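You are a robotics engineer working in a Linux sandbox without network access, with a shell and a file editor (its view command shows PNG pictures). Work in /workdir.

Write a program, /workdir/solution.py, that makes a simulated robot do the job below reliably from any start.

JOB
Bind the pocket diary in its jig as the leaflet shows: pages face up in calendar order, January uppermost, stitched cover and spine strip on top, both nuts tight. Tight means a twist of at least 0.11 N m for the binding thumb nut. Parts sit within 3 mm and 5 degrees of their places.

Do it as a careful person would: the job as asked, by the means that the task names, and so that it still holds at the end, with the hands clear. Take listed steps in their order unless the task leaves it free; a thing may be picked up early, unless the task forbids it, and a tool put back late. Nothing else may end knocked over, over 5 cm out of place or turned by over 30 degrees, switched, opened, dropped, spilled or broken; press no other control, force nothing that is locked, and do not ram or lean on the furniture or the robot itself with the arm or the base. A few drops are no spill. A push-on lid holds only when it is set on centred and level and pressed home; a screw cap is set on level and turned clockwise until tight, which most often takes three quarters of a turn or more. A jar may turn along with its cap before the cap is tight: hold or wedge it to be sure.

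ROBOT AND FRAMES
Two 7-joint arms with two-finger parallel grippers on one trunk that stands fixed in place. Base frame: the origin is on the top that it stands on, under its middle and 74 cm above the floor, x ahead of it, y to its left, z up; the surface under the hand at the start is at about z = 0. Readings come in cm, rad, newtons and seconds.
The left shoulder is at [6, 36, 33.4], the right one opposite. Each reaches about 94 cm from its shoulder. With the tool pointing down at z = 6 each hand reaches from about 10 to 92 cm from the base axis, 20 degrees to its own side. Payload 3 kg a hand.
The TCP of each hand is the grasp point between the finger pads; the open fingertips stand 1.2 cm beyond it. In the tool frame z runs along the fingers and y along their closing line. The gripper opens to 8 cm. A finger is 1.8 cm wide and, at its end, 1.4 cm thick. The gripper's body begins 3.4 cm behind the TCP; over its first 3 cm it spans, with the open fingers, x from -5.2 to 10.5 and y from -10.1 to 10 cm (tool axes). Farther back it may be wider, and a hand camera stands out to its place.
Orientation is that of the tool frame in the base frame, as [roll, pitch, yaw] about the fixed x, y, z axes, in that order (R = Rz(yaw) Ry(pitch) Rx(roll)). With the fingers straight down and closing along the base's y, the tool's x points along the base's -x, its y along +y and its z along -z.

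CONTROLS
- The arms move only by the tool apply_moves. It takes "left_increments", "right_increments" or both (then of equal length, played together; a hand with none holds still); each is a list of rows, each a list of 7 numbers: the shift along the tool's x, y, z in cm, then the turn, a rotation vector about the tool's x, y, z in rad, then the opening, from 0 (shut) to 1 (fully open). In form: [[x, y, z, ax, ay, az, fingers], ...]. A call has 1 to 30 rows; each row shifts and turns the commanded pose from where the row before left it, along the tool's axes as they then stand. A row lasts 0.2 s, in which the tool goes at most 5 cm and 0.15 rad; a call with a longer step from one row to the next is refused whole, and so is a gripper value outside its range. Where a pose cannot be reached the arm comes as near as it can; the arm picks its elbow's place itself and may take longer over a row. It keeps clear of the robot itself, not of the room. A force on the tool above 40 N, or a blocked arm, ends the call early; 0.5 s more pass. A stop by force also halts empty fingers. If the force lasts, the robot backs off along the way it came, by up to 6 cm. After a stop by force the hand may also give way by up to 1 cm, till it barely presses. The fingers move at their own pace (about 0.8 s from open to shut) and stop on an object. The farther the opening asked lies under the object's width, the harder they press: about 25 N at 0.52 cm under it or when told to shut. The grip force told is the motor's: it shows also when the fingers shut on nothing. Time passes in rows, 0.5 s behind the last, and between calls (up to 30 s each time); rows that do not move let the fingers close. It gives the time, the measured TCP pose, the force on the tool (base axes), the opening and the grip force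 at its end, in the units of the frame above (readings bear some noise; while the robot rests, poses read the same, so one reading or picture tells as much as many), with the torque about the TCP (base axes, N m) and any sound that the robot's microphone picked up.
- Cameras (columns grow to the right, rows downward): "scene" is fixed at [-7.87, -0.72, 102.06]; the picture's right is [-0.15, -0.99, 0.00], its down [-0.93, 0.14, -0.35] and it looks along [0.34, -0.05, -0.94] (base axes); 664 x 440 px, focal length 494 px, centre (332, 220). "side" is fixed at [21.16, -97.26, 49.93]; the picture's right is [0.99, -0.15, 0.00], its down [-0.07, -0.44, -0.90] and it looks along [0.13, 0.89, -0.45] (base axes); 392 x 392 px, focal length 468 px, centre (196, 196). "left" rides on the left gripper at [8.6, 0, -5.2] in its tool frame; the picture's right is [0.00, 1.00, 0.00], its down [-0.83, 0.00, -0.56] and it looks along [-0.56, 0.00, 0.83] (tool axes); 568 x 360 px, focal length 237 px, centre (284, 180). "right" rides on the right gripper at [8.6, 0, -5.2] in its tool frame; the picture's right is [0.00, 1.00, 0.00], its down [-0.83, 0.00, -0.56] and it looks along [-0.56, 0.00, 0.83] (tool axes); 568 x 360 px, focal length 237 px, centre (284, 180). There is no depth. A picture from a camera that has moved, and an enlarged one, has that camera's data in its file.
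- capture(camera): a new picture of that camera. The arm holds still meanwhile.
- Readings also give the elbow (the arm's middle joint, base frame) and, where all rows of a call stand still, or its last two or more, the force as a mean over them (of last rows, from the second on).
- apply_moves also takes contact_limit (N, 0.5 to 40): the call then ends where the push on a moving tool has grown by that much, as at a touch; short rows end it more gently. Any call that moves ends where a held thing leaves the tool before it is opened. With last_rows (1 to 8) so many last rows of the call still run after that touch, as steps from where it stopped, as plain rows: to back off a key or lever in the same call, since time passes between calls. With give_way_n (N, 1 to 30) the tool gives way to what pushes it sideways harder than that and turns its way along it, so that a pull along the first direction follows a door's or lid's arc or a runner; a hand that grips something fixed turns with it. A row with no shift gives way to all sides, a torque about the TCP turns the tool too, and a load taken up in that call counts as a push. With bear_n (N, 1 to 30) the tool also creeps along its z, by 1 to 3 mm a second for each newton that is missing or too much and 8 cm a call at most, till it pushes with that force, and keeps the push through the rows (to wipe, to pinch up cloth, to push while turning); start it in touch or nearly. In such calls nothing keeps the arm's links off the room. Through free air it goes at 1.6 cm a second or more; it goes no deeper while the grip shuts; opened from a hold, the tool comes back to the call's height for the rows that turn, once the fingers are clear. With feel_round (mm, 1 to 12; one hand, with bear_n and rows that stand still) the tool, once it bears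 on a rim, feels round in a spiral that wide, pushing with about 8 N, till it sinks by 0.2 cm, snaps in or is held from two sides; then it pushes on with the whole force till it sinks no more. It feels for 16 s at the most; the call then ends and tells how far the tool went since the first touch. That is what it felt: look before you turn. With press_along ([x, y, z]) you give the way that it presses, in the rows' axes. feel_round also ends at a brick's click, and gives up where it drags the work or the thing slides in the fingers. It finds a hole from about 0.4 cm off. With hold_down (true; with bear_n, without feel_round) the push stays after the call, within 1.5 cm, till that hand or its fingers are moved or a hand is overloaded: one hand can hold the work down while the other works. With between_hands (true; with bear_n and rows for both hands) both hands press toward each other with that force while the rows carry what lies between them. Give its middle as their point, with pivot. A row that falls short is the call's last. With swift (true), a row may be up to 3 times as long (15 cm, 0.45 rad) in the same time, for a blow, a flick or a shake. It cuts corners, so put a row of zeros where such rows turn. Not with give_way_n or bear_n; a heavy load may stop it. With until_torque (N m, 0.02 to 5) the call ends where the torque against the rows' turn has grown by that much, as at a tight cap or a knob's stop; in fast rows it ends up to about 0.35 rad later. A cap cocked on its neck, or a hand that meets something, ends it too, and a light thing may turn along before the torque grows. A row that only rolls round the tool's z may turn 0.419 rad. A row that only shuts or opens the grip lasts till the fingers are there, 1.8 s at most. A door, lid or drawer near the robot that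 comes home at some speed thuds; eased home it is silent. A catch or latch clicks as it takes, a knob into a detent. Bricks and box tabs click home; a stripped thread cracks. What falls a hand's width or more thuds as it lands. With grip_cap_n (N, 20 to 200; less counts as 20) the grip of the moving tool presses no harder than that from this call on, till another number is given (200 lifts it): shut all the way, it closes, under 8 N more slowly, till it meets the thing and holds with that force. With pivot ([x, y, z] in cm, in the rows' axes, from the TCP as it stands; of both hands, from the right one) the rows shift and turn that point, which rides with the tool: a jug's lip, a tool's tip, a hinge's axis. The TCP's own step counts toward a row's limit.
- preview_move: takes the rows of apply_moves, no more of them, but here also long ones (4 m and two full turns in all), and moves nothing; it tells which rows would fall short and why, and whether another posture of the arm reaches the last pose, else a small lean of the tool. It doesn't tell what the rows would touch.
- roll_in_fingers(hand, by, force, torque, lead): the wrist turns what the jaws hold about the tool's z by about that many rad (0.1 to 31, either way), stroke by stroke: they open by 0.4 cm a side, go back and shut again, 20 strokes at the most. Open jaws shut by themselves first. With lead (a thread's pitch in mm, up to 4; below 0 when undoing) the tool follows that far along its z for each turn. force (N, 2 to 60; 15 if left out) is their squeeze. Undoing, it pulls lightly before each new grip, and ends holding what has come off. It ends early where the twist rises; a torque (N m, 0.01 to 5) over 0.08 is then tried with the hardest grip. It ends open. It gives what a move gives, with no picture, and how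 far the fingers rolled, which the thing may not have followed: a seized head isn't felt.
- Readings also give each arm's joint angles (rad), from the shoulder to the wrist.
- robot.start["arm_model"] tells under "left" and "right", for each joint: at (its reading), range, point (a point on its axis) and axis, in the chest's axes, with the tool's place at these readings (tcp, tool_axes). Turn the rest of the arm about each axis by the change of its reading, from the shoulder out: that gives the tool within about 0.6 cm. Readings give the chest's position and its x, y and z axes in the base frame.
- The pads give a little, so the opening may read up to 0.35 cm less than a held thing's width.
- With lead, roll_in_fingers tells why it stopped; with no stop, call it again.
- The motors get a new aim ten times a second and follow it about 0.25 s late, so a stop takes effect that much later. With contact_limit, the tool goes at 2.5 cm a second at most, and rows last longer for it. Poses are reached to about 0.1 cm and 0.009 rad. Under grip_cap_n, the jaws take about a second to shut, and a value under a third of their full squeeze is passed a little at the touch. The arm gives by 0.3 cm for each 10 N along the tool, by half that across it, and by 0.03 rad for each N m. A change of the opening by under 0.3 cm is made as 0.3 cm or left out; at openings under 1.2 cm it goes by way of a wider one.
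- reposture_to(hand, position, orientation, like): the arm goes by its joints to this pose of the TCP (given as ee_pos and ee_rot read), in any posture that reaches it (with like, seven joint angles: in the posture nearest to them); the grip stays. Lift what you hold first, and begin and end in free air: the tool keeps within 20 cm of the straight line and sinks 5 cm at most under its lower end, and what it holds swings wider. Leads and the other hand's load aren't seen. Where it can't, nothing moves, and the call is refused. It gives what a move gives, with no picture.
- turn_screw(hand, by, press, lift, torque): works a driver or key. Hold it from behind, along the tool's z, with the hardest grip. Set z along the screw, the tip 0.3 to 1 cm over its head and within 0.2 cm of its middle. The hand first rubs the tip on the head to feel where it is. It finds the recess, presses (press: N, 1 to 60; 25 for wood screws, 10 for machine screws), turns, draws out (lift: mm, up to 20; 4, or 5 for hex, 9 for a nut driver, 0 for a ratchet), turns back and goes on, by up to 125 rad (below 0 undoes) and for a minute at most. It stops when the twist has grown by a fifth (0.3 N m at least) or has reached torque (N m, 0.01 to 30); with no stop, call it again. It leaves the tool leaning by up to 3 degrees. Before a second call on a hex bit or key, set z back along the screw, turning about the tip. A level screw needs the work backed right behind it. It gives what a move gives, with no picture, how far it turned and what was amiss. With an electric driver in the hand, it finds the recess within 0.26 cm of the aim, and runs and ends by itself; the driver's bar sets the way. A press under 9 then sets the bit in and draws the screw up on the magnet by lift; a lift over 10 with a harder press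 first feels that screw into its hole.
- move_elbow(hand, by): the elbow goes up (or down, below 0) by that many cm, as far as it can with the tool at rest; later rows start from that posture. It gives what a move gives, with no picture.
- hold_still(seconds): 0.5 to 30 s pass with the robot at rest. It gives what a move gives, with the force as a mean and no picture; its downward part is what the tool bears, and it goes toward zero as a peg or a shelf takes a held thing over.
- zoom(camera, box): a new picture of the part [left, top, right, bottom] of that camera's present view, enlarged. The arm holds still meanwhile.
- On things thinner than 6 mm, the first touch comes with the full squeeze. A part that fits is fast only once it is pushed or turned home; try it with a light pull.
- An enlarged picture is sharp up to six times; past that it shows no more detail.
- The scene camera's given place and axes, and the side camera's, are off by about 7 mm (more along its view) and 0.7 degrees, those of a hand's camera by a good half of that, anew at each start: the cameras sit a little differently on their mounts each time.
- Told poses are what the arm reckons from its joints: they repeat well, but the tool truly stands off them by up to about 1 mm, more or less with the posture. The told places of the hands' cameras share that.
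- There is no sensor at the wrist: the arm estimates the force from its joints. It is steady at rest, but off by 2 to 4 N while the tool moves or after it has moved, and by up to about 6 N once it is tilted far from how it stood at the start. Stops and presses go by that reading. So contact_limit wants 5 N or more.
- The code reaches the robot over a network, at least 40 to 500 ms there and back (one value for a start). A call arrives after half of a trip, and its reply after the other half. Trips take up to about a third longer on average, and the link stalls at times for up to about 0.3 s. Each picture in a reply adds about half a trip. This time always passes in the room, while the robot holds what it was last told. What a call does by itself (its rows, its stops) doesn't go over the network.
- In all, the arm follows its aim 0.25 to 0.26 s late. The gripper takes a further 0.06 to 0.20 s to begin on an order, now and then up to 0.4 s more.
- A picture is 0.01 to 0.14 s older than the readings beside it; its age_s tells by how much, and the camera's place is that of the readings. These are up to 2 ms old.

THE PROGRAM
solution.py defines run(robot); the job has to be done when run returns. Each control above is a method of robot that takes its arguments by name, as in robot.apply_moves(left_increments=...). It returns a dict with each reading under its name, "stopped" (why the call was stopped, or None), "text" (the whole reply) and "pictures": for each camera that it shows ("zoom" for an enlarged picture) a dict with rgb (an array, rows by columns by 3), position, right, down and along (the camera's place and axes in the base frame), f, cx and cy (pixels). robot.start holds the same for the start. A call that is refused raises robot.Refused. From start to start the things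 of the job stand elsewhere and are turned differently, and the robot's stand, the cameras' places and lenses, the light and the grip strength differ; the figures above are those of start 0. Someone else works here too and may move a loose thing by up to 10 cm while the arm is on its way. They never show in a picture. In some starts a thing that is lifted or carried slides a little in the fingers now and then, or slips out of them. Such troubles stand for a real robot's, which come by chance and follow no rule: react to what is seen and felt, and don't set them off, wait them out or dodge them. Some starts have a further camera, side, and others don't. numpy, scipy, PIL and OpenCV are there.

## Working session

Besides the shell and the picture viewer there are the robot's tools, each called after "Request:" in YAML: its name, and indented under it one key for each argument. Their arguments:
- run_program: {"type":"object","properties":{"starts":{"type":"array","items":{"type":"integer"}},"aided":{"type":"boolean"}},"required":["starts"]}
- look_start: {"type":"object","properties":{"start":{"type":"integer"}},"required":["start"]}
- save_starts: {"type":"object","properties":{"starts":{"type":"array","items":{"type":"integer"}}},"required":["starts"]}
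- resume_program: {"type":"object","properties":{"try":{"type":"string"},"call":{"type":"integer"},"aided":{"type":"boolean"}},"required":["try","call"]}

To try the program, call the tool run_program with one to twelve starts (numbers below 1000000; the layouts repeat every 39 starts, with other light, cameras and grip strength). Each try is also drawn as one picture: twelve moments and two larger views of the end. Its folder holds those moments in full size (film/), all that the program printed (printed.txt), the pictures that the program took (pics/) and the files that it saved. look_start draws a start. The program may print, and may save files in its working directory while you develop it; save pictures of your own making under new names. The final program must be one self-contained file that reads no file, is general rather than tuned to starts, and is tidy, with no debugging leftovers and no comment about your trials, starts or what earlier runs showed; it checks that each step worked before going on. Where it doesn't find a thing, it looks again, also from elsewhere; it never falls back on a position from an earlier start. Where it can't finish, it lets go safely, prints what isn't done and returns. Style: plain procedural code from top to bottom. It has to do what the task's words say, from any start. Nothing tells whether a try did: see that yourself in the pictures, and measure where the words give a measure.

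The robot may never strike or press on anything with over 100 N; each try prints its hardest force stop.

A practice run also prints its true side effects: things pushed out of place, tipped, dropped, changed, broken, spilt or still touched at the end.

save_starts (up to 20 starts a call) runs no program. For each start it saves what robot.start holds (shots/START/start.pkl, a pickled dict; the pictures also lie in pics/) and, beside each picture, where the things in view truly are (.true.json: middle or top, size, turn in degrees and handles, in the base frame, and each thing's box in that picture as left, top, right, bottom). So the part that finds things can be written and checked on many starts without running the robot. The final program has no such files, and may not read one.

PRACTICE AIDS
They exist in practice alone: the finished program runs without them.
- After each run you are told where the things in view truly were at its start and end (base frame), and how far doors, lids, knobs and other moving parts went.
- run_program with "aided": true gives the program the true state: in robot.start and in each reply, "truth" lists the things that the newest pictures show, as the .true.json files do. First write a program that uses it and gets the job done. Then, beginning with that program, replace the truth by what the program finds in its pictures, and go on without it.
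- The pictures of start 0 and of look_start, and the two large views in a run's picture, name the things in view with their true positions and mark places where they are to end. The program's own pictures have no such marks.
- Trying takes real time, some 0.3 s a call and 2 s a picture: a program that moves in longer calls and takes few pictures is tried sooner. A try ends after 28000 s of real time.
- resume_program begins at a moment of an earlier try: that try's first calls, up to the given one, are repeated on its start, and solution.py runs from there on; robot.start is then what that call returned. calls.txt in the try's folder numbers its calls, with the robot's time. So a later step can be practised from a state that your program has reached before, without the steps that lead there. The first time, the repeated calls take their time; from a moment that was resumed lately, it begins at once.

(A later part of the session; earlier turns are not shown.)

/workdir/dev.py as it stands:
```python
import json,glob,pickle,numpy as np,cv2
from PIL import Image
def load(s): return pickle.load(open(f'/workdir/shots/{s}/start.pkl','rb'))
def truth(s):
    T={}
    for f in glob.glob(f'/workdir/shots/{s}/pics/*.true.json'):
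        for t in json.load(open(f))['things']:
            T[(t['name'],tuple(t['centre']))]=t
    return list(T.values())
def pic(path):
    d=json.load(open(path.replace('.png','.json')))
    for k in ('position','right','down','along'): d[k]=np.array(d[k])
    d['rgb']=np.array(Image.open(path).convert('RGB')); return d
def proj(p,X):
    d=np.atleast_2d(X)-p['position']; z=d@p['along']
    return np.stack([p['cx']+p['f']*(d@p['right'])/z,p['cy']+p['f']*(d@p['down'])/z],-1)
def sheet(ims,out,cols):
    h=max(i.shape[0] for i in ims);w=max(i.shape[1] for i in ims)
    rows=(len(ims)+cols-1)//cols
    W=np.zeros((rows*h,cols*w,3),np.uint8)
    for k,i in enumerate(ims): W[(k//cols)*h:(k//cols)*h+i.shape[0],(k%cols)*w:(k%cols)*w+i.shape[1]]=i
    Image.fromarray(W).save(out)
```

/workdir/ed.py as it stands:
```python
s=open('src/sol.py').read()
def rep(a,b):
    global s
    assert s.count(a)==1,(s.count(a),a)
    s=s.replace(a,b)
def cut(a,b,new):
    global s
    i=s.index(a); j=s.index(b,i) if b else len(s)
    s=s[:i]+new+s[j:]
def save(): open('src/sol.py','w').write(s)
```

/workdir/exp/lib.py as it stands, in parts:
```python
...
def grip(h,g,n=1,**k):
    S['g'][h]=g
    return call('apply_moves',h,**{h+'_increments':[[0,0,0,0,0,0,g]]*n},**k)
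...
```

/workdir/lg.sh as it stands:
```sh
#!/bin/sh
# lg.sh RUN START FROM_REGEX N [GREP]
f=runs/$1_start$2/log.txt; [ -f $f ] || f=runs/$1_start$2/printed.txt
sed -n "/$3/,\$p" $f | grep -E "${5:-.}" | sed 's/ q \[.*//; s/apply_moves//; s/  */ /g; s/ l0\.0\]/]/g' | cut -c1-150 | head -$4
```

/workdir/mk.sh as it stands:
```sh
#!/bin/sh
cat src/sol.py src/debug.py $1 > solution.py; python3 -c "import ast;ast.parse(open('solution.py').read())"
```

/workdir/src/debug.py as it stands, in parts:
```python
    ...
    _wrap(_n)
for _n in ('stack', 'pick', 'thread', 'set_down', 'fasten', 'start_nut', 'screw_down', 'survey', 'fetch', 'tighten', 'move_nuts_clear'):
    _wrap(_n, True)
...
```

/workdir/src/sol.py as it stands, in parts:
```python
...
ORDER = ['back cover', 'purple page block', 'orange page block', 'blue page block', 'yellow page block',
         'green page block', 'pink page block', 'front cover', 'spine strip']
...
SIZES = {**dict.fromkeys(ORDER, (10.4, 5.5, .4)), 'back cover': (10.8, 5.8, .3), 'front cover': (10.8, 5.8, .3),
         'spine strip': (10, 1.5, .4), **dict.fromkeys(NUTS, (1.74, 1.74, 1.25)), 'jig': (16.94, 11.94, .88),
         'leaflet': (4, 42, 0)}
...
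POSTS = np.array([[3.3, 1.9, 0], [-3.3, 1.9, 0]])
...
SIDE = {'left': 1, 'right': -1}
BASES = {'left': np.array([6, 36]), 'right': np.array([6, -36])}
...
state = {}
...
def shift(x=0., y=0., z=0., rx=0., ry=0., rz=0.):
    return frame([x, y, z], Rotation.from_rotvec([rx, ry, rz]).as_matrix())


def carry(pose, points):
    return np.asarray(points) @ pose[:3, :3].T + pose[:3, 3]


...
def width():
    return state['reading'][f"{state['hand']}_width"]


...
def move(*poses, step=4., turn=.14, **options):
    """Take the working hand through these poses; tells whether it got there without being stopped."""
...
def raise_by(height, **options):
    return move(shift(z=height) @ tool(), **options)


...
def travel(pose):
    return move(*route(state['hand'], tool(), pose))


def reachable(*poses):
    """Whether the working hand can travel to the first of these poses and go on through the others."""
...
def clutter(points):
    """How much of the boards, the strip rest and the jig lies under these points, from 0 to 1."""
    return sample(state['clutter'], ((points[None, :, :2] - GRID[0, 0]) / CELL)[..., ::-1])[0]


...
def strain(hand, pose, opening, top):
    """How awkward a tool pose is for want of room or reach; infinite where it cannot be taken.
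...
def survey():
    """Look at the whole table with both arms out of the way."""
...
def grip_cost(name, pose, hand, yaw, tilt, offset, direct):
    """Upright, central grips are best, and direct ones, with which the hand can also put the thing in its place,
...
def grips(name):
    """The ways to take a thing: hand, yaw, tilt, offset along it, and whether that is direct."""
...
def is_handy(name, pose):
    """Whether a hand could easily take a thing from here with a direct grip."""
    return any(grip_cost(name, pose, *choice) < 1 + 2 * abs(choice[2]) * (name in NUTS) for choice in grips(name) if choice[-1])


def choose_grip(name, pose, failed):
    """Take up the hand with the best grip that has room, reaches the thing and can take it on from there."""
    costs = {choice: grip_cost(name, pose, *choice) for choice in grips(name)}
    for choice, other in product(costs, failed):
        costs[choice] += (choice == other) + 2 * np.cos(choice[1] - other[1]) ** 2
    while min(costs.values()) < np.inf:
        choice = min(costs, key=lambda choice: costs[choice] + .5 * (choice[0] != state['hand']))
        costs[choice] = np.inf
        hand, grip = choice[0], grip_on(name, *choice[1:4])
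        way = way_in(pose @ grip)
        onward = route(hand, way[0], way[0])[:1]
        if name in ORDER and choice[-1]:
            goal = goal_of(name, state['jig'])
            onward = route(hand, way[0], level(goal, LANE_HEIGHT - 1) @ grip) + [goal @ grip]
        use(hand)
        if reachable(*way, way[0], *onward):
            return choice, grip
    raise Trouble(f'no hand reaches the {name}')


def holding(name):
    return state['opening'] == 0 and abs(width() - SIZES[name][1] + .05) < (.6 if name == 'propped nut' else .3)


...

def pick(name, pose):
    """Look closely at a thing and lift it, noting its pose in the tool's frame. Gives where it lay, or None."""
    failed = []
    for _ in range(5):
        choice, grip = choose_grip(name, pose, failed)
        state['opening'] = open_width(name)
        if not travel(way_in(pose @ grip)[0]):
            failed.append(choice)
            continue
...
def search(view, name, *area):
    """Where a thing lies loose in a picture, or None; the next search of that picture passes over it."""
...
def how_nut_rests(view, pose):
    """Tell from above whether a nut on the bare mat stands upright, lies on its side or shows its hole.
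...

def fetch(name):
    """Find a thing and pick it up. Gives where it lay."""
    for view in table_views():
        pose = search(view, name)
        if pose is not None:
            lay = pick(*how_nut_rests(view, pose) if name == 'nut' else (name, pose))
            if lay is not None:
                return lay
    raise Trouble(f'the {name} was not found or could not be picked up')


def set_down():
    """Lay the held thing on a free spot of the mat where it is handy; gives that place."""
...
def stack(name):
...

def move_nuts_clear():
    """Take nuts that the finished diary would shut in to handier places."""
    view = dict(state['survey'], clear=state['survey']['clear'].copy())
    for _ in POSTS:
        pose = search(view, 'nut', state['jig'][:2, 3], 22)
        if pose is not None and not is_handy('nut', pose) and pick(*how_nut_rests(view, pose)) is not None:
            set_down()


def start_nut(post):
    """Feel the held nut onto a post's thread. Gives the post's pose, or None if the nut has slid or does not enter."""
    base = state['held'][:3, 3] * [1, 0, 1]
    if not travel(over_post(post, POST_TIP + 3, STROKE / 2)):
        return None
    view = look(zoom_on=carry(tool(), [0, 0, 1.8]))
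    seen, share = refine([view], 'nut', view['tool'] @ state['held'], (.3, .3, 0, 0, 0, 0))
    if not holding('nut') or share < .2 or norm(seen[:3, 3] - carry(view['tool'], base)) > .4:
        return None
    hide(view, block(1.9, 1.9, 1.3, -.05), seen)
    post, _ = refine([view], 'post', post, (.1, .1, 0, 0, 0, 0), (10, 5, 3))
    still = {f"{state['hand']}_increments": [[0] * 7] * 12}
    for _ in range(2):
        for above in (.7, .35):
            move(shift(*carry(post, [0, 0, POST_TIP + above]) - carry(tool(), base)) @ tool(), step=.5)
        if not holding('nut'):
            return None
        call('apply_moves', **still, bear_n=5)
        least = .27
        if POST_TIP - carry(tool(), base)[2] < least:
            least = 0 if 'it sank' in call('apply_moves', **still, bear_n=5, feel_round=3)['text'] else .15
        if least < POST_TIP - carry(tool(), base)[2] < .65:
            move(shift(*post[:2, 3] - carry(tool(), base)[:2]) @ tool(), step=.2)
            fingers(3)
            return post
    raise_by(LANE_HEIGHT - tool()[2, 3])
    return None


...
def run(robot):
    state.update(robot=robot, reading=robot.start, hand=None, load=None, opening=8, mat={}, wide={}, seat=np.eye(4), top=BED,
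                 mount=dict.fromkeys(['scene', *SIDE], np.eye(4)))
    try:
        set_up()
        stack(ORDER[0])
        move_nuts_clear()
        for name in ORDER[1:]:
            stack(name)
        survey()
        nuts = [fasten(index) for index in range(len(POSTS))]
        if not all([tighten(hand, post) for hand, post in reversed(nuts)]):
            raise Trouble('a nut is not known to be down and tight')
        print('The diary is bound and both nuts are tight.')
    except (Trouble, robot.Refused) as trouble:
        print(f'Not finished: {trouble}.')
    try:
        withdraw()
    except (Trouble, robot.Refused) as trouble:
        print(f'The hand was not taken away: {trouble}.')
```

```bash
cd /workdir && cat > /tmp/e.py <<'EOF'
exec(open('ed.py').read())
rep('''def choose_grip(name, pose, failed):
    """Take up the hand with the best grip that has room, reaches the thing and can take it on from there."""
    costs = {choice: grip_cost(name, pose, *choice) for choice in grips(name)}''','''def choose_grip(name, pose, choices, failed):
    """Take up the hand with the best grip that has room, reaches the thing and can take it on from there."""
    costs = {choice: grip_cost(name, pose, *choice) for choice in choices}''')
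rep('def pick(name, pose):','def pick(name, pose, choices=None):')
rep('choose_grip(name, pose, failed)\n','choose_grip(name, pose, choices or grips(name), failed)\n')
rep('def fetch(name):','def fetch(name, choices=None):')
rep("lay = pick(*how_nut_rests(view, pose) if name == 'nut' else (name, pose))","lay = pick(*how_nut_rests(view, pose)) if name == 'nut' else pick(name, pose, choices)")
cut('def move_nuts_clear():','def start_nut(post):','''def nuts_near(place, within):
    """The loose nuts that the last survey shows about a place."""
    view = dict(state['survey'], clear=state['survey']['clear'].copy())
    poses = [search(view, 'nut', place, within) for _ in POSTS]
    return [pose for pose in poses if pose is not None]


def move_nuts_clear():
    """Take nuts that the finished diary would shut in to handier places."""
    for pose in nuts_near(state['jig'][:2, 3], 22):
        if not is_handy('nut', pose) and pick(*how_nut_rests(state['survey'], pose)) is not None:
            set_down()


def sweep_out(hand, nut):
    """Push a nut away from this arm's base, along a free way over the mat, with the end of the spine strip."""
    name = 'spine strip'
    survey()
    fetch(name, [(hand, yaw, np.radians(48), 3.6 * np.cos(yaw), False) for yaw in (0, np.pi)])
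    end = state['held'] @ shift(rz=np.pi * (state['held'][2, 0] > 0)) @ shift(-SIZES[name][0] / 2)
    out = nut[:2, 3] - BASES[hand]
    for skew, side in product([.45, .25, 0], [1, -1]):
        way = shift(*nut[:2, 3], rz=np.arctan2(out[1], out[0]) - side * skew)
        ends = [way @ shift(-1.3, side * y, z, ry=-.3) for y, z in [(-2.5, 6), (-2.5, .25), (8, .25)]]
        poses = [pose @ inv(end) for pose in ends]
        free = clutter(carry(way, [[x, side * y, 0] for x in (-.7, .7) for y in range(2, 11)])).max() < .4
        if free and norm(ends[1][:2, 3] - BASES[hand]) > 8.5 and reachable(*poses) \\
                and all(strain(hand, pose, width(), state['top']) < np.inf for pose in poses) and travel(poses[0]):
            move(*poses[1:], step=.5, contact_limit=7)
            raise_by(6)
            break
    if holding(name):
        set_down()
    survey()


def sweep_nuts_clear():
    """Bring nuts into reach that lie too near an arm's base for any grip."""
    for hand, _ in product(SIDE, range(3)):
        for nut in nuts_near(BASES[hand], 12.2)[:1]:
            sweep_out(hand, nut)


''')
rep('''        for name in ORDER[1:]:
            stack(name)
''','''        for name in ORDER[1:-1]:
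            stack(name)
        sweep_nuts_clear()
        stack(ORDER[-1])
''')
save()
EOF
python3 /tmp/e.py
sed -i "s/'tighten', 'move_nuts_clear')/'tighten', 'move_nuts_clear', 'sweep_out')/" src/debug.py
./mk.sh
```

```text
(no output)
```

Request:
run_program:
  starts: [6,45,70,77]
  aided: true

```text
start 6: the program ran to its end; ended at 496 s after 252 calls; force stops 0; side effects: none; picture: runs/048_start6/film.png
truly, at the start (base frame, cm): back cover middle [44.4, 14.8, 4.1], turned -87.0 degrees; purple page block middle [18.4, -23.0, 2.2], turned -91.0 degrees; orange page block middle [30.2, 23.2, 2.2], turned -87.0 degrees; blue page block middle [32.4, -14.2, 2.2], turned -91.0 degrees; yellow page block middle [30.6, 14.2, 2.2], turned -87.0 degrees; green page block middle [32.2, -23.2, 2.2], turned -91.0 degrees; pink page block middle [44.0, 23.9, 2.2], turned -87.0 degrees; stitched front cover middle [18.6, -14.0, 2.2], turned -91.0 degrees; spine strip middle [36.6, -33.0, 1.8], turned -90.0 degrees; binding thumb nut middle [16.9, -33.8, 0.6], turned -76.0 degrees; binding thumb nut middle [45.4, 0.9, 0.6], turned 28.0 degrees; leaflet middle [62.7, -5.0, 13.3], turned -89.0 degrees; gathering board middle [37.3, 19.0, 1.0], turned -87.0 degrees; cotton reel middle [67.6, -50.0, 2.8], turned -90.0 degrees
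truly, at the end (base frame, cm): back cover middle [31.6, 0.0, 4.7], turned -90.0 degrees; purple page block middle [31.5, 0.0, 3.1], turned -90.0 degrees; orange page block middle [31.6, 0.0, 3.5], turned -91.0 degrees; blue page block middle [31.6, 0.0, 3.9], turned -90.0 degrees; yellow page block middle [31.5, 0.0, 4.3], turned -90.0 degrees; green page block middle [31.5, 0.0, 4.7], turned -90.0 degrees; pink page block middle [31.6, 0.0, 5.1], turned -90.0 degrees; stitched front cover middle [31.5, -0.1, 5.4], turned -90.0 degrees; spine strip middle [36.6, -33.0, 1.8], turned -90.0 degrees; binding thumb nut middle [16.9, -33.8, 0.6], turned -76.0 degrees; binding thumb nut middle [45.4, 0.9, 0.6], turned 28.0 degrees
Not finished: no hand reaches the spine strip.

start 45: the program ran to its end; ended at 391 s after 254 calls; force stops 0; side effects: none; picture: runs/048_start45/film.png
truly, at the start (base frame, cm): back cover middle [44.4, 14.8, 4.1], turned -87.0 degrees; purple page block middle [18.4, -23.0, 2.2], turned -91.0 degrees; orange page block middle [30.2, 23.2, 2.2], turned -87.0 degrees; blue page block middle [32.4, -14.2, 2.2], turned -91.0 degrees; yellow page block middle [30.6, 14.2, 2.2], turned -87.0 degrees; green page block middle [32.2, -23.2, 2.2], turned -91.0 degrees; pink page block middle [44.0, 23.9, 2.2], turned -87.0 degrees; stitched front cover middle [18.6, -14.0, 2.2], turned -91.0 degrees; spine strip middle [36.6, -33.0, 1.8], turned -90.0 degrees; binding thumb nut middle [16.9, -33.8, 0.6], turned -76.0 degrees; binding thumb nut middle [45.4, 0.9, 0.6], turned 28.0 degrees; leaflet middle [62.7, -5.0, 13.3], turned -89.0 degrees; gathering board middle [37.3, 19.0, 1.0], turned -87.0 degrees
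truly, at the end (base frame, cm): back cover middle [31.6, 0.0, 4.7], turned -90.0 degrees; purple page block middle [31.5, 0.0, 3.1], turned -90.0 degrees; orange page block middle [31.6, 0.0, 3.5], turned -90.0 degrees; blue page block middle [31.6, 0.0, 3.9], turned -90.0 degrees; yellow page block middle [31.6, 0.0, 4.3], turned -90.0 degrees; green page block middle [31.6, 0.0, 4.7], turned -90.0 degrees; pink page block middle [31.6, 0.0, 5.1], turned -90.0 degrees; stitched front cover middle [31.6, 0.0, 5.4], turned -90.0 degrees; spine strip middle [36.6, -33.0, 1.8], turned -90.0 degrees; binding thumb nut middle [16.9, -33.8, 0.6], turned -76.0 degrees; binding thumb nut middle [45.4, 0.9, 0.6], turned 28.0 degrees
Not finished: no hand reaches the spine strip.

start 70: the program ran to its end; ended at 499 s after 310 calls; force stops 0; side effects: none; picture: runs/048_start70/film.png
truly, at the start (base frame, cm): back cover middle [35.1, 11.8, 4.1], turned -80.0 degrees; purple page block middle [24.7, -27.1, 2.2], turned -88.0 degrees; orange page block middle [19.9, 18.4, 2.2], turned -80.0 degrees; blue page block middle [38.1, -17.5, 2.2], turned -88.0 degrees; yellow page block middle [21.5, 9.6, 2.2], turned -80.0 degrees; green page block middle [38.5, -26.5, 2.2], turned -88.0 degrees; pink page block middle [33.5, 20.8, 2.2], turned -80.0 degrees; stitched front cover middle [24.3, -18.2, 2.2], turned -88.0 degrees; spine strip middle [33.5, -42.5, 1.8], turned -91.0 degrees; binding thumb nut middle [11.1, -24.5, 0.6], turned -63.0 degrees; binding thumb nut middle [28.0, -34.1, 0.6], turned -18.0 degrees; leaflet middle [57.6, 1.9, 13.3], turned -92.0 degrees; gathering board middle [27.5, 15.1, 1.0], turned -80.0 degrees;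 gathering board middle [31.4, -22.4, 1.0], turned -88.0 degrees; strip rest middle [28.5, -42.4, 0.8], turned -91.0 degrees; cotton reel middle [67.6, -55.0, 2.8], turned -90.0 degrees
truly, at the end (base frame, cm): back cover middle [31.6, -5.0, 4.7], turned -90.0 degrees; purple page block middle [31.6, -5.0, 3.1], turned -90.0 degrees; orange page block middle [31.6, -5.0, 3.5], turned -90.0 degrees; blue page block middle [31.5, -5.0, 3.9], turned -90.0 degrees; yellow page block middle [31.5, -5.1, 4.3], turned -90.0 degrees; green page block middle [31.5, -5.0, 4.7], turned -90.0 degrees; pink page block middle [31.5, -5.0, 5.1], turned -90.0 degrees; stitched front cover middle [31.5, -5.0, 5.4], turned -90.0 degrees; spine strip middle [15.4, -23.8, 0.2], turned -33.0 degrees; binding thumb nut middle [11.1, -24.5, 0.6], turned -63.0 degrees; binding thumb nut middle [28.0, -34.1, 0.6], turned -18.0 degrees
Not finished: no hand reaches the spine strip.

start 77: the program ran to its end; ended at 823 s after 438 calls; force stops 0; side effects: none; picture: runs/048_start77/film.png
truly, at the start (base frame, cm): back cover middle [36.5, 15.8, 4.1], turned -105.0 degrees; purple page block middle [19.6, -20.9, 2.2], turned -93.0 degrees; orange page block middle [25.6, 28.2, 2.2], turned -105.0 degrees; blue page block middle [33.9, -12.7, 2.2], turned -93.0 degrees; yellow page block middle [23.2, 19.5, 2.2], turned -105.0 degrees; green page block middle [33.4, -21.7, 2.2], turned -93.0 degrees; pink page block middle [38.9, 24.6, 2.2], turned -105.0 degrees; stitched front cover middle [20.1, -12.0, 2.2], turned -93.0 degrees; spine strip middle [31.6, -35.4, 1.8], turned -73.0 degrees; binding thumb nut middle [43.1, -12.3, 0.6], turned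 4.0 degrees; binding thumb nut middle [42.1, -4.9, 0.6], turned 92.0 degrees; leaflet middle [58.0, -2.4, 13.3], turned -94.0 degrees; gathering board middle [31.0, 22.0, 1.0], turned -105.0 degrees; gathering board middle [26.7, -16.9, 1.0], turned -93.0 degrees
truly, at the end (base frame, cm): back cover middle [26.6, 0.0, 4.7], turned -90.0 degrees; purple page block middle [26.5, 0.0, 3.1], turned -90.0 degrees; orange page block middle [26.6, 0.0, 3.5], turned -90.0 degrees; blue page block middle [26.5, 0.0, 3.9], turned -90.0 degrees; yellow page block middle [26.6, 0.0, 4.3], turned -90.0 degrees; green page block middle [26.6, 0.0, 4.7], turned -90.0 degrees; pink page block middle [26.6, 0.0, 5.1], turned -89.0 degrees; stitched front cover middle [26.6, 0.0, 5.4], turned -90.0 degrees; spine strip middle [26.6, 1.9, 5.8], turned -90.0 degrees; binding thumb nut middle [29.9, 1.9, 6.6], turned -1.0 degrees; binding thumb nut middle [23.3, 1.9, 6.6], turned -82.0 degrees
The diary is bound and both nuts are tight.
```

```bash
cd /workdir; ./lg.sh 048 6 sweep_out 20; echo; ./lg.sh 048 70 sweep_out 90 | grep -v "refine (v[0-9]*) lying"
```

```text
484s c249 sweep_out right [17.00 -34.00 0.00 y0.0]
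484s c249 survey
495s c252 = survey v92
495s c252 fetch spine strip ((right,0,0.84,3.60,False),(right,3.14,0.84,-3.60,False))
495s c252 spot v92 spine [36.75 -33.00 1.60 y0.0] T[36.6, -33.0] z1.6 y0 l0
495s c252 pick spine strip [36.75 -33.00 1.60 y0.0] ((right,0,0.84,3.60,False),(right,3.14,0.84,-3.60,False))
495s c252 real 520 {'n': 92, 't0': 1798153820, 'depth': 0, 'calls': 252, '': 129, 't_apply_moves': 269, 'reposture_to': 12, 't_reposture_to': 49, 'cap

370s c238 sweep_out right [10.50 -24.75 0.00 y0.0]
370s c238 survey
380s c241 = survey v87
380s c241 fetch spine strip ((right,0,0.84,3.60,False),(right,3.14,0.84,-3.60,False))
380s c241 spot v87 spine [33.25 -42.50 1.60 y0.0] T[33.5, -42.5] z1.6 y-1 l0
380s c241 pick spine strip [33.25 -42.50 1.60 y0.0] ((right,0,0.84,3.60,False),(right,3.14,0.84,-3.60,False))
386s c243 grip right [ 0. 48.] (np.float64(3.6), False) previews 19
389s c245 spot v88 spine [33.25 -42.50 1.60 y0.0] T[33.5, -42.5] z1.6 y-1 l0
389s c245 refine (v88) spine ([33.22 -42.56 1.38 y-0.4 l0.3],0.99) d [-0.03 -0.06 -0.22] T[33.5, -42.5] z1.6 y-1 l0
389s c245 refine (v88) spine ([33.27 -42.56 1.60 y-0.4],0.96) d [ 0.05 0. -0. ] T[33.5, -42.5] z1.6 y-1 l0
389s c245 share 0.96
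394s c247 refine (v88,v89) spine ([33.39 -42.54 1.49 y-0.5 l0.9],0.97) d [ 0.12 0.02 -0.11] T[33.5, -42.5] z1.6 y-1 l0
394s c247 refine (v88,v89) spine ([33.39 -42.55 1.60 y-0.5],1.00) d [-0. -0. -0.] T[33.5, -42.5] z1.6 y-1 l0
394s c247 share 1.00
394s c248 ! stopped in row 9 (right hand): touch; the commande [38.06, -42.64, 3.04] F [-1.9, -0.2, 0.0] w 3.62 q 
398s c249 = close_on False
399s c250 fingers 3.6 -> 3.62 0.1 [38.04 -42.65 3.13 y-0.7 l48.3]
400s c252 grip right [ 0. 48.] (np.float64(3.6), False) previews 20
402s c254 spot v90 spine [33.25 -42.50 1.60 y0.0] T[33.7, -42.5] z1.6 y-1 l0
402s c254 refine (v90) spine ([33.43 -42.57 1.44 y-0.7 l0.6],0.99) d [ 0.18 -0.07 -0.16] T[33.7, -42.5] z1.6 y-1 l0
402s c254 refine (v90) spine ([33.46 -42.57 1.60 y-0.7],0.92) d [ 0.03 0. -0. ] T[33.7, -42.5] z1.6 y-1 l0
402s c254 share 0.92
407s c256 refine (v90,v91) spine ([33.55 -42.57 1.51 y-0.7 l0.6],0.97) d [ 0.09 0.01 -0.09] T[33.7, -42.5] z1.6 y-1 l0
407s c256 refine (v90,v91) spine ([33.54 -42.57 1.60 y-0.7],0.98) d [-0. -0. -0.] T[33.7, -42.5] z1.6 y-1 l0
407s c256 share 0.99
407s c257 ! stopped in row 9 (right hand): touch; the commande [38.3, -42.71, 3.07] F [-1.5, -0.1, 0.4] w 3.62 q 
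411s c258 = close_on False
412s c259 fingers 3.6 -> 3.62 0.0 [38.27 -42.72 3.20 y-0.8 l48.1]
413s c261 grip right [ 0. 48.] (np.float64(3.6), False) previews 21
415s c263 spot v92 spine [33.25 -42.50 1.60 y0.0] T[33.7, -42.5] z1.6 y-1 l0
415s c263 refine (v92) spine ([33.36 -42.59 1.36 y-0.6 l0.1],0.99) d [ 0.11 -0.09 -0.24] T[33.7, -42.5] z1.6 y-1 l0
415s c263 refine (v92) spine ([33.43 -42.59 1.60 y-0.6],0.96) d [ 0.07 -0. -0. ] T[33.7, -42.5] z1.6 y-1 l0
415s c263 share 0.96
420s c265 refine (v92,v93) spine ([33.56 -42.56 1.50 y-0.6 l0.8],0.96) d [ 0.13 0.03 -0.1 ] T[33.7, -42.5] z1.6 y-1 l0
420s c265 refine (v92,v93) spine ([33.56 -42.57 1.60 y-0.6],0.97) d [-0. -0. -0.] T[33.7, -42.5] z1.6 y-1 l0
420s c265 share 0.99
420s c266 ! stopped in row 10 (right hand): touch; the command [38.21, -42.61, 3.09] F [-0.7, -0.3, 2.7] w 3.62 q 
424s c267 = close_on False
425s c268 fingers 3.6 -> 3.62 0.0 [38.21 -42.60 3.10 y-0.5 l47.9]
426s c270 grip right [ 0. 48.] (np.float64(3.6), False) previews 22
428s c272 spot v94 spine [33.25 -42.50 1.60 y0.0] T[33.7, -42.5] z1.6 y-1 l0
428s c272 refine (v94) spine ([33.37 -42.56 1.35 y-0.6 l0.6],1.00) d [ 0.12 -0.06 -0.25] T[33.7, -42.5] z1.6 y-1 l0
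428s c272 refine (v94) spine ([33.43 -42.56 1.60 y-0.6],0.93) d [ 0.06 -0. -0. ] T[33.7, -42.5] z1.6 y-1 l0
428s c272 share 0.93
433s c274 refine (v94,v95) spine ([33.54 -42.56 1.50 y-0.6 l0.8],0.97) d [ 0.11 0. -0.1 ] T[33.7, -42.5] z1.6 y-1 l0
433s c274 refine (v94,v95) spine ([33.54 -42.56 1.60 y-0.6],0.99) d [-0.01 -0. -0. ] T[33.7, -42.5] z1.6 y-1 l0
433s c274 share 0.99
433s c275 ! stopped in row 10 (right hand): touch; the command [38.21, -42.63, 3.06] F [-1.9, 0.6, -0.7] w 3.62 q 
437s c276 = close_on False
438s c277 fingers 3.6 -> 3.62 0.2 [38.19 -42.62 3.16 y-0.6 l47.8]
439s c279 grip right [ 0. 48.] (np.float64(3.6), False) previews 23
441s c281 spot v96 spine [33.50 -42.50 1.60 y0.0] T[33.8, -42.5] z1.6 y-1 l0
441s c281 refine (v96) spine ([33.53 -42.58 1.33 y-0.5 l0.3],0.99) d [ 0.03 -0.08 -0.27] T[33.8, -42.5] z1.6 y-1 l0
441s c281 refine (v96) spine ([33.61 -42.58 1.60 y-0.6],0.94) d [ 0.08 -0. -0. ] T[33.8, -42.5] z1.6 y-1 l0
441s c281 share 0.94
446s c283 refine (v96,v97) spine ([33.70 -42.57 1.48 y-0.6 l0.6],0.97) d [ 0.09 0.01 -0.12] T[33.8, -42.5] z1.6 y-1 l0
446s c283 refine (v96,v97) spine ([33.69 -42.57 1.60 y-0.6],0.99) d [-0.01 -0. -0. ] T[33.8, -42.5] z1.6 y-1 l0
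446s c283 share 0.99
446s c284 ! stopped in row 10 (right hand): touch; the command [38.32, -42.64, 3.07] F [-1.3, -0.2, 0.0] w 3.62 q 
450s c285 = close_on False
451s c286 fingers 3.6 -> 3.62 0.1 [38.32 -42.63 3.15 y-0.1 l47.9]
453s c287 = pick None
453s c287 survey
460s c290 = survey v98
460s c290 spot v98 spine [33.50 -42.50 1.60 y0.0] T[33.9, -42.5] z1.6 y-1 l0
460s c290 pick spine strip [33.50 -42.50 1.60 y0.0] ((right,0,0.84,3.60,False),(right,3.14,0.84,-3.60,False))
466s c292 grip right [ 0. 48.] (np.float64(3.6), False) previews 24
469s c294 spot v99 spine [33.50 -42.50 1.60 y0.0] T[33.9, -42.5] z1.6 y-1 l0
469s c294 refine (v99) spine ([33.66 -42.56 1.38 y-0.4 l0.5],0.98) d [ 0.16 -0.06 -0.22] T[33.9, -42.5] z1.6 y-1 l0
469s c294 refine (v99) spine ([33.71 -42.56 1.60 y-0.5],0.95) d [ 0.05 0. -0. ] T[33.9, -42.5] z1.6 y-1 l0
469s c294 share 0.95
475s c296 refine (v99,v100) spine ([33.79 -42.57 1.49 y-0.5 l1.1],0.96) d [ 0.08 -0.02 -0.11] T[33.9, -42.5] z1.6 y-1 l0
475s c296 refine (v99,v100) spine ([33.78 -42.57 1.60 y-0.5],0.98) d [-0.01 0. -0. ] T[33.9, -42.5] z1.6 y-1 l0
475s c296 share 0.98
475s c297 ! stopped in row 11 (right hand): touch; the command [38.17, -42.57, 2.87] F [-0.6, -1.0, -0.2] w 3.62 q 
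480s c299 fingers 0 -> 1.42 25.0 [38.17 -42.58 2.96 y-0.6 l47.7]
480s c299 = close_on True
480s c300 refine (v101) spine ([33.86 -42.56 1.60 y-0.5],0.99) d [ 0.08 0.01 -0. ] T[34.0, -42.5] z1.6 y-1 l0
482s c302 = pick [33.86 -42.56 1.60 y-0.5]
482s c302 = fetch [33.86 -42.56 1.60 y-0.5]
486s c305 ! stopped in row 9 (right hand): the held thing left [17.48, -21.69, 6.11] F [-2.1, -1.3, -0.1] w 0.0 q 
489s c306 survey
498s c309 = survey v102
498s c309 = sweep_out None
498s c309 spot v102 nut [10.50 -24.75 0.00 y0.0] T[11.1, -24.5] z0.0 y27 l0
498s c309 spot v102 nut None 
498s c309 sweep_out right [10.50 -24.75 0.00 y0.0]
498s c309 survey
498s c310 = survey v103
498s c310 fetch spine strip ((right,0,0.84,3.60,False),(right,3.14,0.84,-3.60,False))
```

```bash
cd /workdir && cat > /tmp/e.py <<'EOF'
exec(open('ed.py').read())
rep("[(hand, yaw, np.radians(48), 3.6 * np.cos(yaw), False) for yaw in (0, np.pi)]","[(hand, yaw, np.radians(40), 2 * np.cos(yaw), False) for yaw in (0, np.pi)]")
rep("product([.45, .25, 0], [1, -1])","product([.4, .2, 0], [1, -1])")
rep("way @ shift(-1.3, side * y, z, ry=-.3) for y, z in [(-2.5, 6), (-2.5, .25), (8, .25)]","way @ shift(-1.3, side * y, z, ry=-.17) for y, z in [(-2.5, 6), (-2.5, .3), (8, .3)]")
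rep("nuts_near(BASES[hand], 12.2)","nuts_near(BASES[hand], 12)")
save()
EOF
python3 /tmp/e.py
cat > exp/r1.py <<'EOF'

VERBOSE = 2
_stack, _set_up = stack, set_up
def stack(name):
    if name == 'spine strip': _stack(name)
def move_nuts_clear(): state['top'] = 5.6
EOF
./mk.sh exp/r1.py
```

```text
(no output)
```

Request:
resume_program:
  try: "048_start45"
  call: 254
  aided: true

```text
start 45: the program ran to its end; ended at 553 s after 82 calls; force stops 0; side effects: none; picture: runs/049_start45/film.png
truly, at the start (base frame, cm): back cover middle [44.4, 14.8, 4.1], turned -87.0 degrees; purple page block middle [18.4, -23.0, 2.2], turned -91.0 degrees; orange page block middle [30.2, 23.2, 2.2], turned -87.0 degrees; blue page block middle [32.4, -14.2, 2.2], turned -91.0 degrees; yellow page block middle [30.6, 14.2, 2.2], turned -87.0 degrees; green page block middle [32.2, -23.2, 2.2], turned -91.0 degrees; pink page block middle [44.0, 23.9, 2.2], turned -87.0 degrees; stitched front cover middle [18.6, -14.0, 2.2], turned -91.0 degrees; spine strip middle [36.6, -33.0, 1.8], turned -90.0 degrees; binding thumb nut middle [16.9, -33.8, 0.6], turned -76.0 degrees; binding thumb nut middle [45.4, 0.9, 0.6], turned 28.0 degrees; leaflet middle [62.7, -5.0, 13.3], turned -89.0 degrees; gathering board middle [37.3, 19.0, 1.0], turned -87.0 degrees
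truly, at the end (base frame, cm): back cover middle [31.6, 0.0, 4.7], turned -90.0 degrees; purple page block middle [31.5, 0.0, 3.1], turned -90.0 degrees; orange page block middle [31.6, 0.0, 3.5], turned -90.0 degrees; blue page block middle [31.6, 0.0, 3.9], turned -90.0 degrees; yellow page block middle [31.6, 0.0, 4.3], turned -90.0 degrees; green page block middle [31.6, 0.0, 4.7], turned -90.0 degrees; pink page block middle [31.6, 0.0, 5.1], turned -90.0 degrees; stitched front cover middle [31.6, 0.0, 5.4], turned -90.0 degrees; spine strip middle [32.2, -44.2, 0.2], turned -67.0 degrees; binding thumb nut middle [16.9, -33.8, 0.6], turned -76.0 degrees; binding thumb nut middle [45.4, 0.9, 0.6], turned 28.0 degrees
Not finished: no hand reaches the spine strip.
```

```bash
cd /workdir; sed -n '/sweep_out/,$p' runs/049_start45/log.txt | grep -vE "refine|share" | cut -c1-290
```

```text
461s c39  sweep_out right [17.00 -33.75 0.00 y0.0 l0.0]
461s c39   survey
476s c42   = survey v12
476s c42   fetch spine strip ((right,0,0.70,2.00,False),(right,3.14,0.70,-2.00,False))
476s c42     spot v12 spine  [36.50 -32.75 1.60 y0.0 l0.0] T[36.6, -33.0] z1.6 y0 l0
476s c42    pick spine strip [36.50 -32.75 1.60 y0.0 l0.0] ((right,0,0.70,2.00,False),(right,3.14,0.70,-2.00,False))
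483s c44      grip right [ 0. 40.] (np.float64(2.0), False) previews 11
486s c46      spot v13 spine  [36.75 -33.25 1.60 y0.0 l0.0] T[36.6, -33.0] z1.6 y0 l0
495s c50      fingers 0 -> 1.43 24.2 [38.83 -33.03 2.49 y0.4 l39.9] q [-0.13  0.44  0.18  2.42 -0.05  0.98  0.1 ]
495s c50     = close_on True
498s c53    = pick [36.53 -33.16 1.60 y-0.0 l0.0]
498s c53   = fetch [36.53 -33.16 1.60 y-0.0 l0.0]
498s c54      preview right hand would fall short: row 4, 5 (row 4: the arm would meet the robot's body; short by 3.7 cm and 0.0 rad; another posture of the arm reaches the last pose)
512s c59   set_down
515s c63       ! apply_moves stopped in row 6 (right hand): touch; the commande  [34.05, -43.02, 2.27] F [0.3, -1.8, 0.9] w 1.43 q 
519s c65     fingers 3.6 -> 3.63 0.1 [34.05 -43.00 2.37 y23.5 l40.0] q [ 1.39  1.15 -1.12  2.54  0.92  1.16 -1.12]
520s c66   = set_down [32.00 -44.00 0.00 y22.5 l0.0]
520s c66   survey
526s c69   = survey v16
526s c69  = sweep_out None
526s c69   spot v16 nut [17.00 -33.75 0.00 y0.0 l0.0] T[16.9, -33.8] z0.0 y14 l0
526s c69   spot v16 nut None 
526s c69  sweep_out right [17.00 -33.75 0.00 y0.0 l0.0]
526s c69   survey
526s c70   = survey v17
526s c70   fetch spine strip ((right,0,0.70,2.00,False),(right,3.14,0.70,-2.00,False))
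526s c70     spot v17 spine  [32.00 -43.25 1.60 y24.0 l0.0] T[32.2, -44.2] z0.0 y23 l0
526s c70    pick spine strip [32.00 -43.25 1.60 y24.0 l0.0] ((right,0,0.70,2.00,False),(right,3.14,0.70,-2.00,False))
533s c72      grip right [ 0. 40.] (np.float64(2.0), False) previews 15
535s c74      spot v18 spine  [32.50 -44.25 1.60 y24.0 l0.0] T[32.2, -44.2] z0.0 y23 l0
540s c77        ! apply_moves stopped in row 7 (right hand): touch; the commande  [35.19, -43.14, 2.12] F [-0.5, -1.6, 1.1] w 3.63 q 
544s c78     = close_on False
544s c79      fingers 3.6 -> 3.63 0.0 [35.19 -43.14 2.13 y22.8 l39.8] q [-0.22  0.38  0.1   2.56 -0.47  0.89 -0.08]
553s c82  real 560 {'n': 19, 't0': 1798155185, 'depth': 0, 'calls': 82, 'apply_moves': 38, 't_apply_moves': 119, 'reposture_to': 10, 't_reposture_to': 62, 'capture': 19, 't_capture': 21, 'preview_move': 15, 't_preview_move': 6} cpu 12
```

```bash
cd /workdir && sed -n '/grip right \[ 0. 40.\].*previews 15/,$p' runs/049_start45/log.txt | cut -c1-200; sed -n 305,340p runs/049_start45/calls.txt | tr '\n' ';'; cat rv.py | head -40
```

```text
533s c72      grip right [ 0. 40.] (np.float64(2.0), False) previews 15
535s c74      spot v18 spine  [32.50 -44.25 1.60 y24.0 l0.0] T[32.2, -44.2] z0.0 y23 l0
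535s c74      refine (v18) spine  ([32.25 -44.38 0.30 y23.3 l2.3],0.92) d [-0.28 -0.02 -1.3 ] T[32.2, -44.2] z0.0 y23 l0
535s c74      refine (v18) spine  ([32.22 -44.42 0.00 y23.2 l0.0],0.94) d [-0.04 -0.02  0.  ] T[32.2, -44.2] z0.0 y23 l0
535s c74      share 0.94
540s c76      refine (v18,v19) spine  ([32.17 -44.42 0.01 y23.1 l1.6],0.94) d [-0.05  0.02  0.01] T[32.2, -44.2] z0.0 y23 l0
540s c76      refine (v18,v19) spine  ([32.19 -44.41 -0.00 y23.1 l0.0],0.94) d [ 0.02  0.01 -0.  ] T[32.2, -44.2] z0.0 y23 l0
540s c76      share 0.94
540s c77        ! apply_moves stopped in row 7 (right hand): touch; the commande  [35.19, -43.14, 2.12] F [-0.5, -1.6, 1.1] w 3.63 q 
544s c78     = close_on False
544s c79      fingers 3.6 -> 3.63 0.0 [35.19 -43.14 2.13 y22.8 l39.8] q [-0.22  0.38  0.1   2.56 -0.47  0.89 -0.08]
553s c82  real 560 {'n': 19, 't0': 1798155185, 'depth': 0, 'calls': 82, 'apply_moves': 38, 't_apply_moves': 119, 'reposture_to': 10, 't_reposture_to': 62, 'capture': 19, 't_capture': 21, 'preview_move
305 495.1 s capture;306 496.1 s apply_moves;307 497.5 s apply_moves;308 497.7 s preview_move;309 497.8 s preview_move;310 502.8 s apply_moves;311 509.5 s apply_moves;312 510.8 s apply_moves;313 511.8 s apply_moves;314 512.2 s preview_move;315 514.1 s apply_moves;316 515.1 s apply_moves;317 516.9 s apply_moves;318 517.8 s apply_moves;319 519.3 s apply_moves;320 520.4 s apply_moves;321 522.6 s apply_moves;322 525.5 s reposture_to;323 525.7 s capture;324 526.1 s capture;325 532.6 s reposture_to;326 532.8 s preview_move;327 535.0 s apply_moves;328 535.2 s capture;329 540.3 s apply_moves;330 540.5 s capture;331 542.7 s apply_moves;332 543.5 s apply_moves;333 544.5 s apply_moves;334 545.7 s apply_moves;335 548.0 s apply_moves;336 552.9 s reposture_to;import pickle,sys,glob
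exec(open('src/sol.py').read())
from dev import sheet,Image
np.set_printoptions(precision=3,suppress=True,linewidth=200)
def load_run(n,start=None):
    d=sorted(glob.glob(f'runs/{n:03d}_start{"*" if start is None else start}'))[0]
    V,S=pickle.load(open(d+'/x_views.pkl','rb')); state.update(S)
    class L(dict):
        def __missing__(s,k):
            v=dict(V[k]); v['rgb']=cv2.imdecode(v.pop('jpg'),1).astype(np.float32); v['clear']=cv2.imdecode(v['clear'],0).astype(np.float32); s[k]=v; return v
    l=L(); l.n=max(V); return l
def draw(v,name=None,pose=None,reach=3,k=2):
    im=cv2.resize((v['rgb']*(.8+.2*v['clear'][...,None])).astype(np.uint8),None,fx=k,fy=k,interpolation=cv2.INTER_CUBIC)
    cv2.putText(im,str(v['n']),(5,22),0,.8,(255,255,0),2)
    if name is None: return im
    T=inv(camera_of(v))@pose
    for s,c in model_of(name):
        for u in outline(v,s,T)[1]: cv2.circle(im,tuple(np.round((u+.5)*k-.5).astype(int).tolist()),1,(0,255,255),-1)
        P,at,n,w=find_edges(v,s,c,T,reach)
        for u,ww in zip(at,w):
            if ww>.3: cv2.circle(im,tuple(np.round((u+.5)*k-.5).astype(int).tolist()),1,(255,0,0),-1)
    return im
def P(x,y,z,yaw=0): return shift(x,y,z,rz=np.radians(yaw))
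if __name__=='__main__':
    V=load_run(int(sys.argv[1]),None if sys.argv[2]=='-' else sys.argv[2]); ids=[int(a) for a in sys.argv[3:]]
    sheet([draw(V[i],k=1) for i in ids],'view/a.png',min(3,len(ids)))
```

View /workdir/runs/049_start45/film.png

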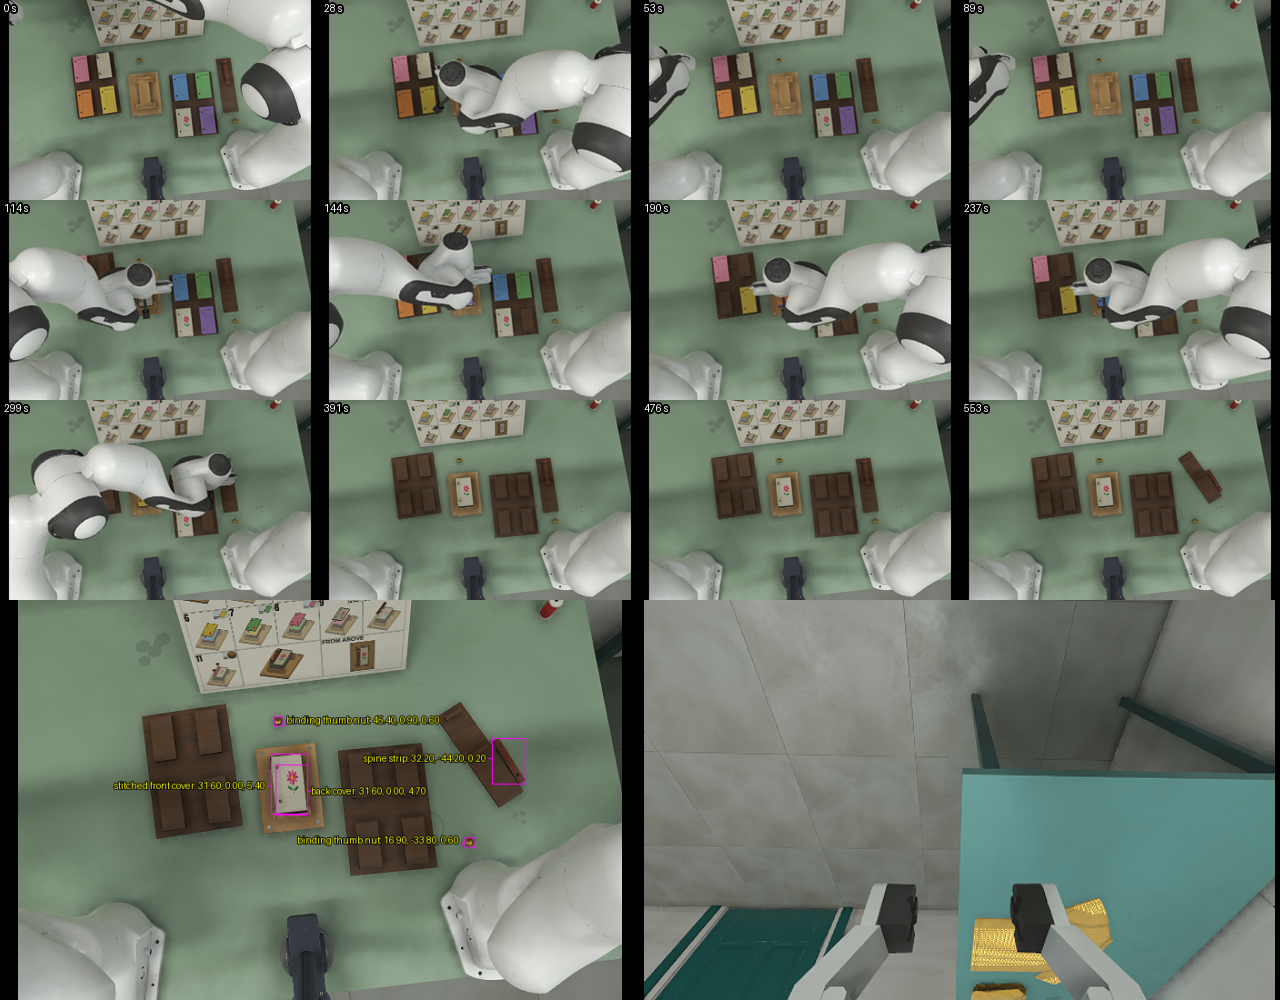

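```bash
cd /workdir && python3 rv.py 49 45 13 14 15 18 19 && sed -n '/pick spine strip \[36/,/= fetch/p' runs/049_start45/log.txt | cut -c1-170; ls runs/049_start45/film
```

```text
476s c42    pick spine strip [36.50 -32.75 1.60 y0.0 l0.0] ((right,0,0.70,2.00,False),(right,3.14,0.70,-2.00,False))
483s c44      grip right [ 0. 40.] (np.float64(2.0), False) previews 11
486s c46      spot v13 spine  [36.75 -33.25 1.60 y0.0 l0.0] T[36.6, -33.0] z1.6 y0 l0
486s c46      refine (v13) spine  ([36.50 -33.15 1.46 y-0.0 l0.5],1.00) d [-0.25  0.1  -0.14] T[36.6, -33.0] z1.6 y0 l0
486s c46      refine (v13) spine  ([36.53 -33.15 1.60 y0.0 l0.0],1.00) d [ 0.03  0.   -0.  ] T[36.6, -33.0] z1.6 y0 l0
486s c46      share 1.00
490s c48      refine (v13,v14) spine  ([36.52 -33.13 1.53 y-0.0 l0.6],0.99) d [-0.01  0.02 -0.07] T[36.6, -33.0] z1.6 y0 l0
490s c48      refine (v13,v14) spine  ([36.53 -33.13 1.60 y-0.0 l0.0],1.00) d [ 0.01  0.   -0.  ] T[36.6, -33.0] z1.6 y0 l0
490s c48      share 1.00
495s c50      fingers 0 -> 1.43 24.2 [38.83 -33.03 2.49 y0.4 l39.9] q [-0.13  0.44  0.18  2.42 -0.05  0.98  0.1 ]
495s c50     = close_on True
495s c51      refine (v15) spine  ([36.53 -33.16 1.60 y-0.0 l0.0],1.00) d [-0.   -0.02 -0.  ] T[36.6, -33.0] z1.6 y0 l0
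498s c53    = pick [36.53 -33.16 1.60 y-0.0 l0.0]
498s c53   = fetch [36.53 -33.16 1.60 y-0.0 l0.0]
00_0s.png
01_28s.png
02_53s.png
03_89s.png
04_114s.png
05_144s.png
06_190s.png
07_237s.png
08_299s.png
09_391s.png
10_476s.png
11_553s.png
```

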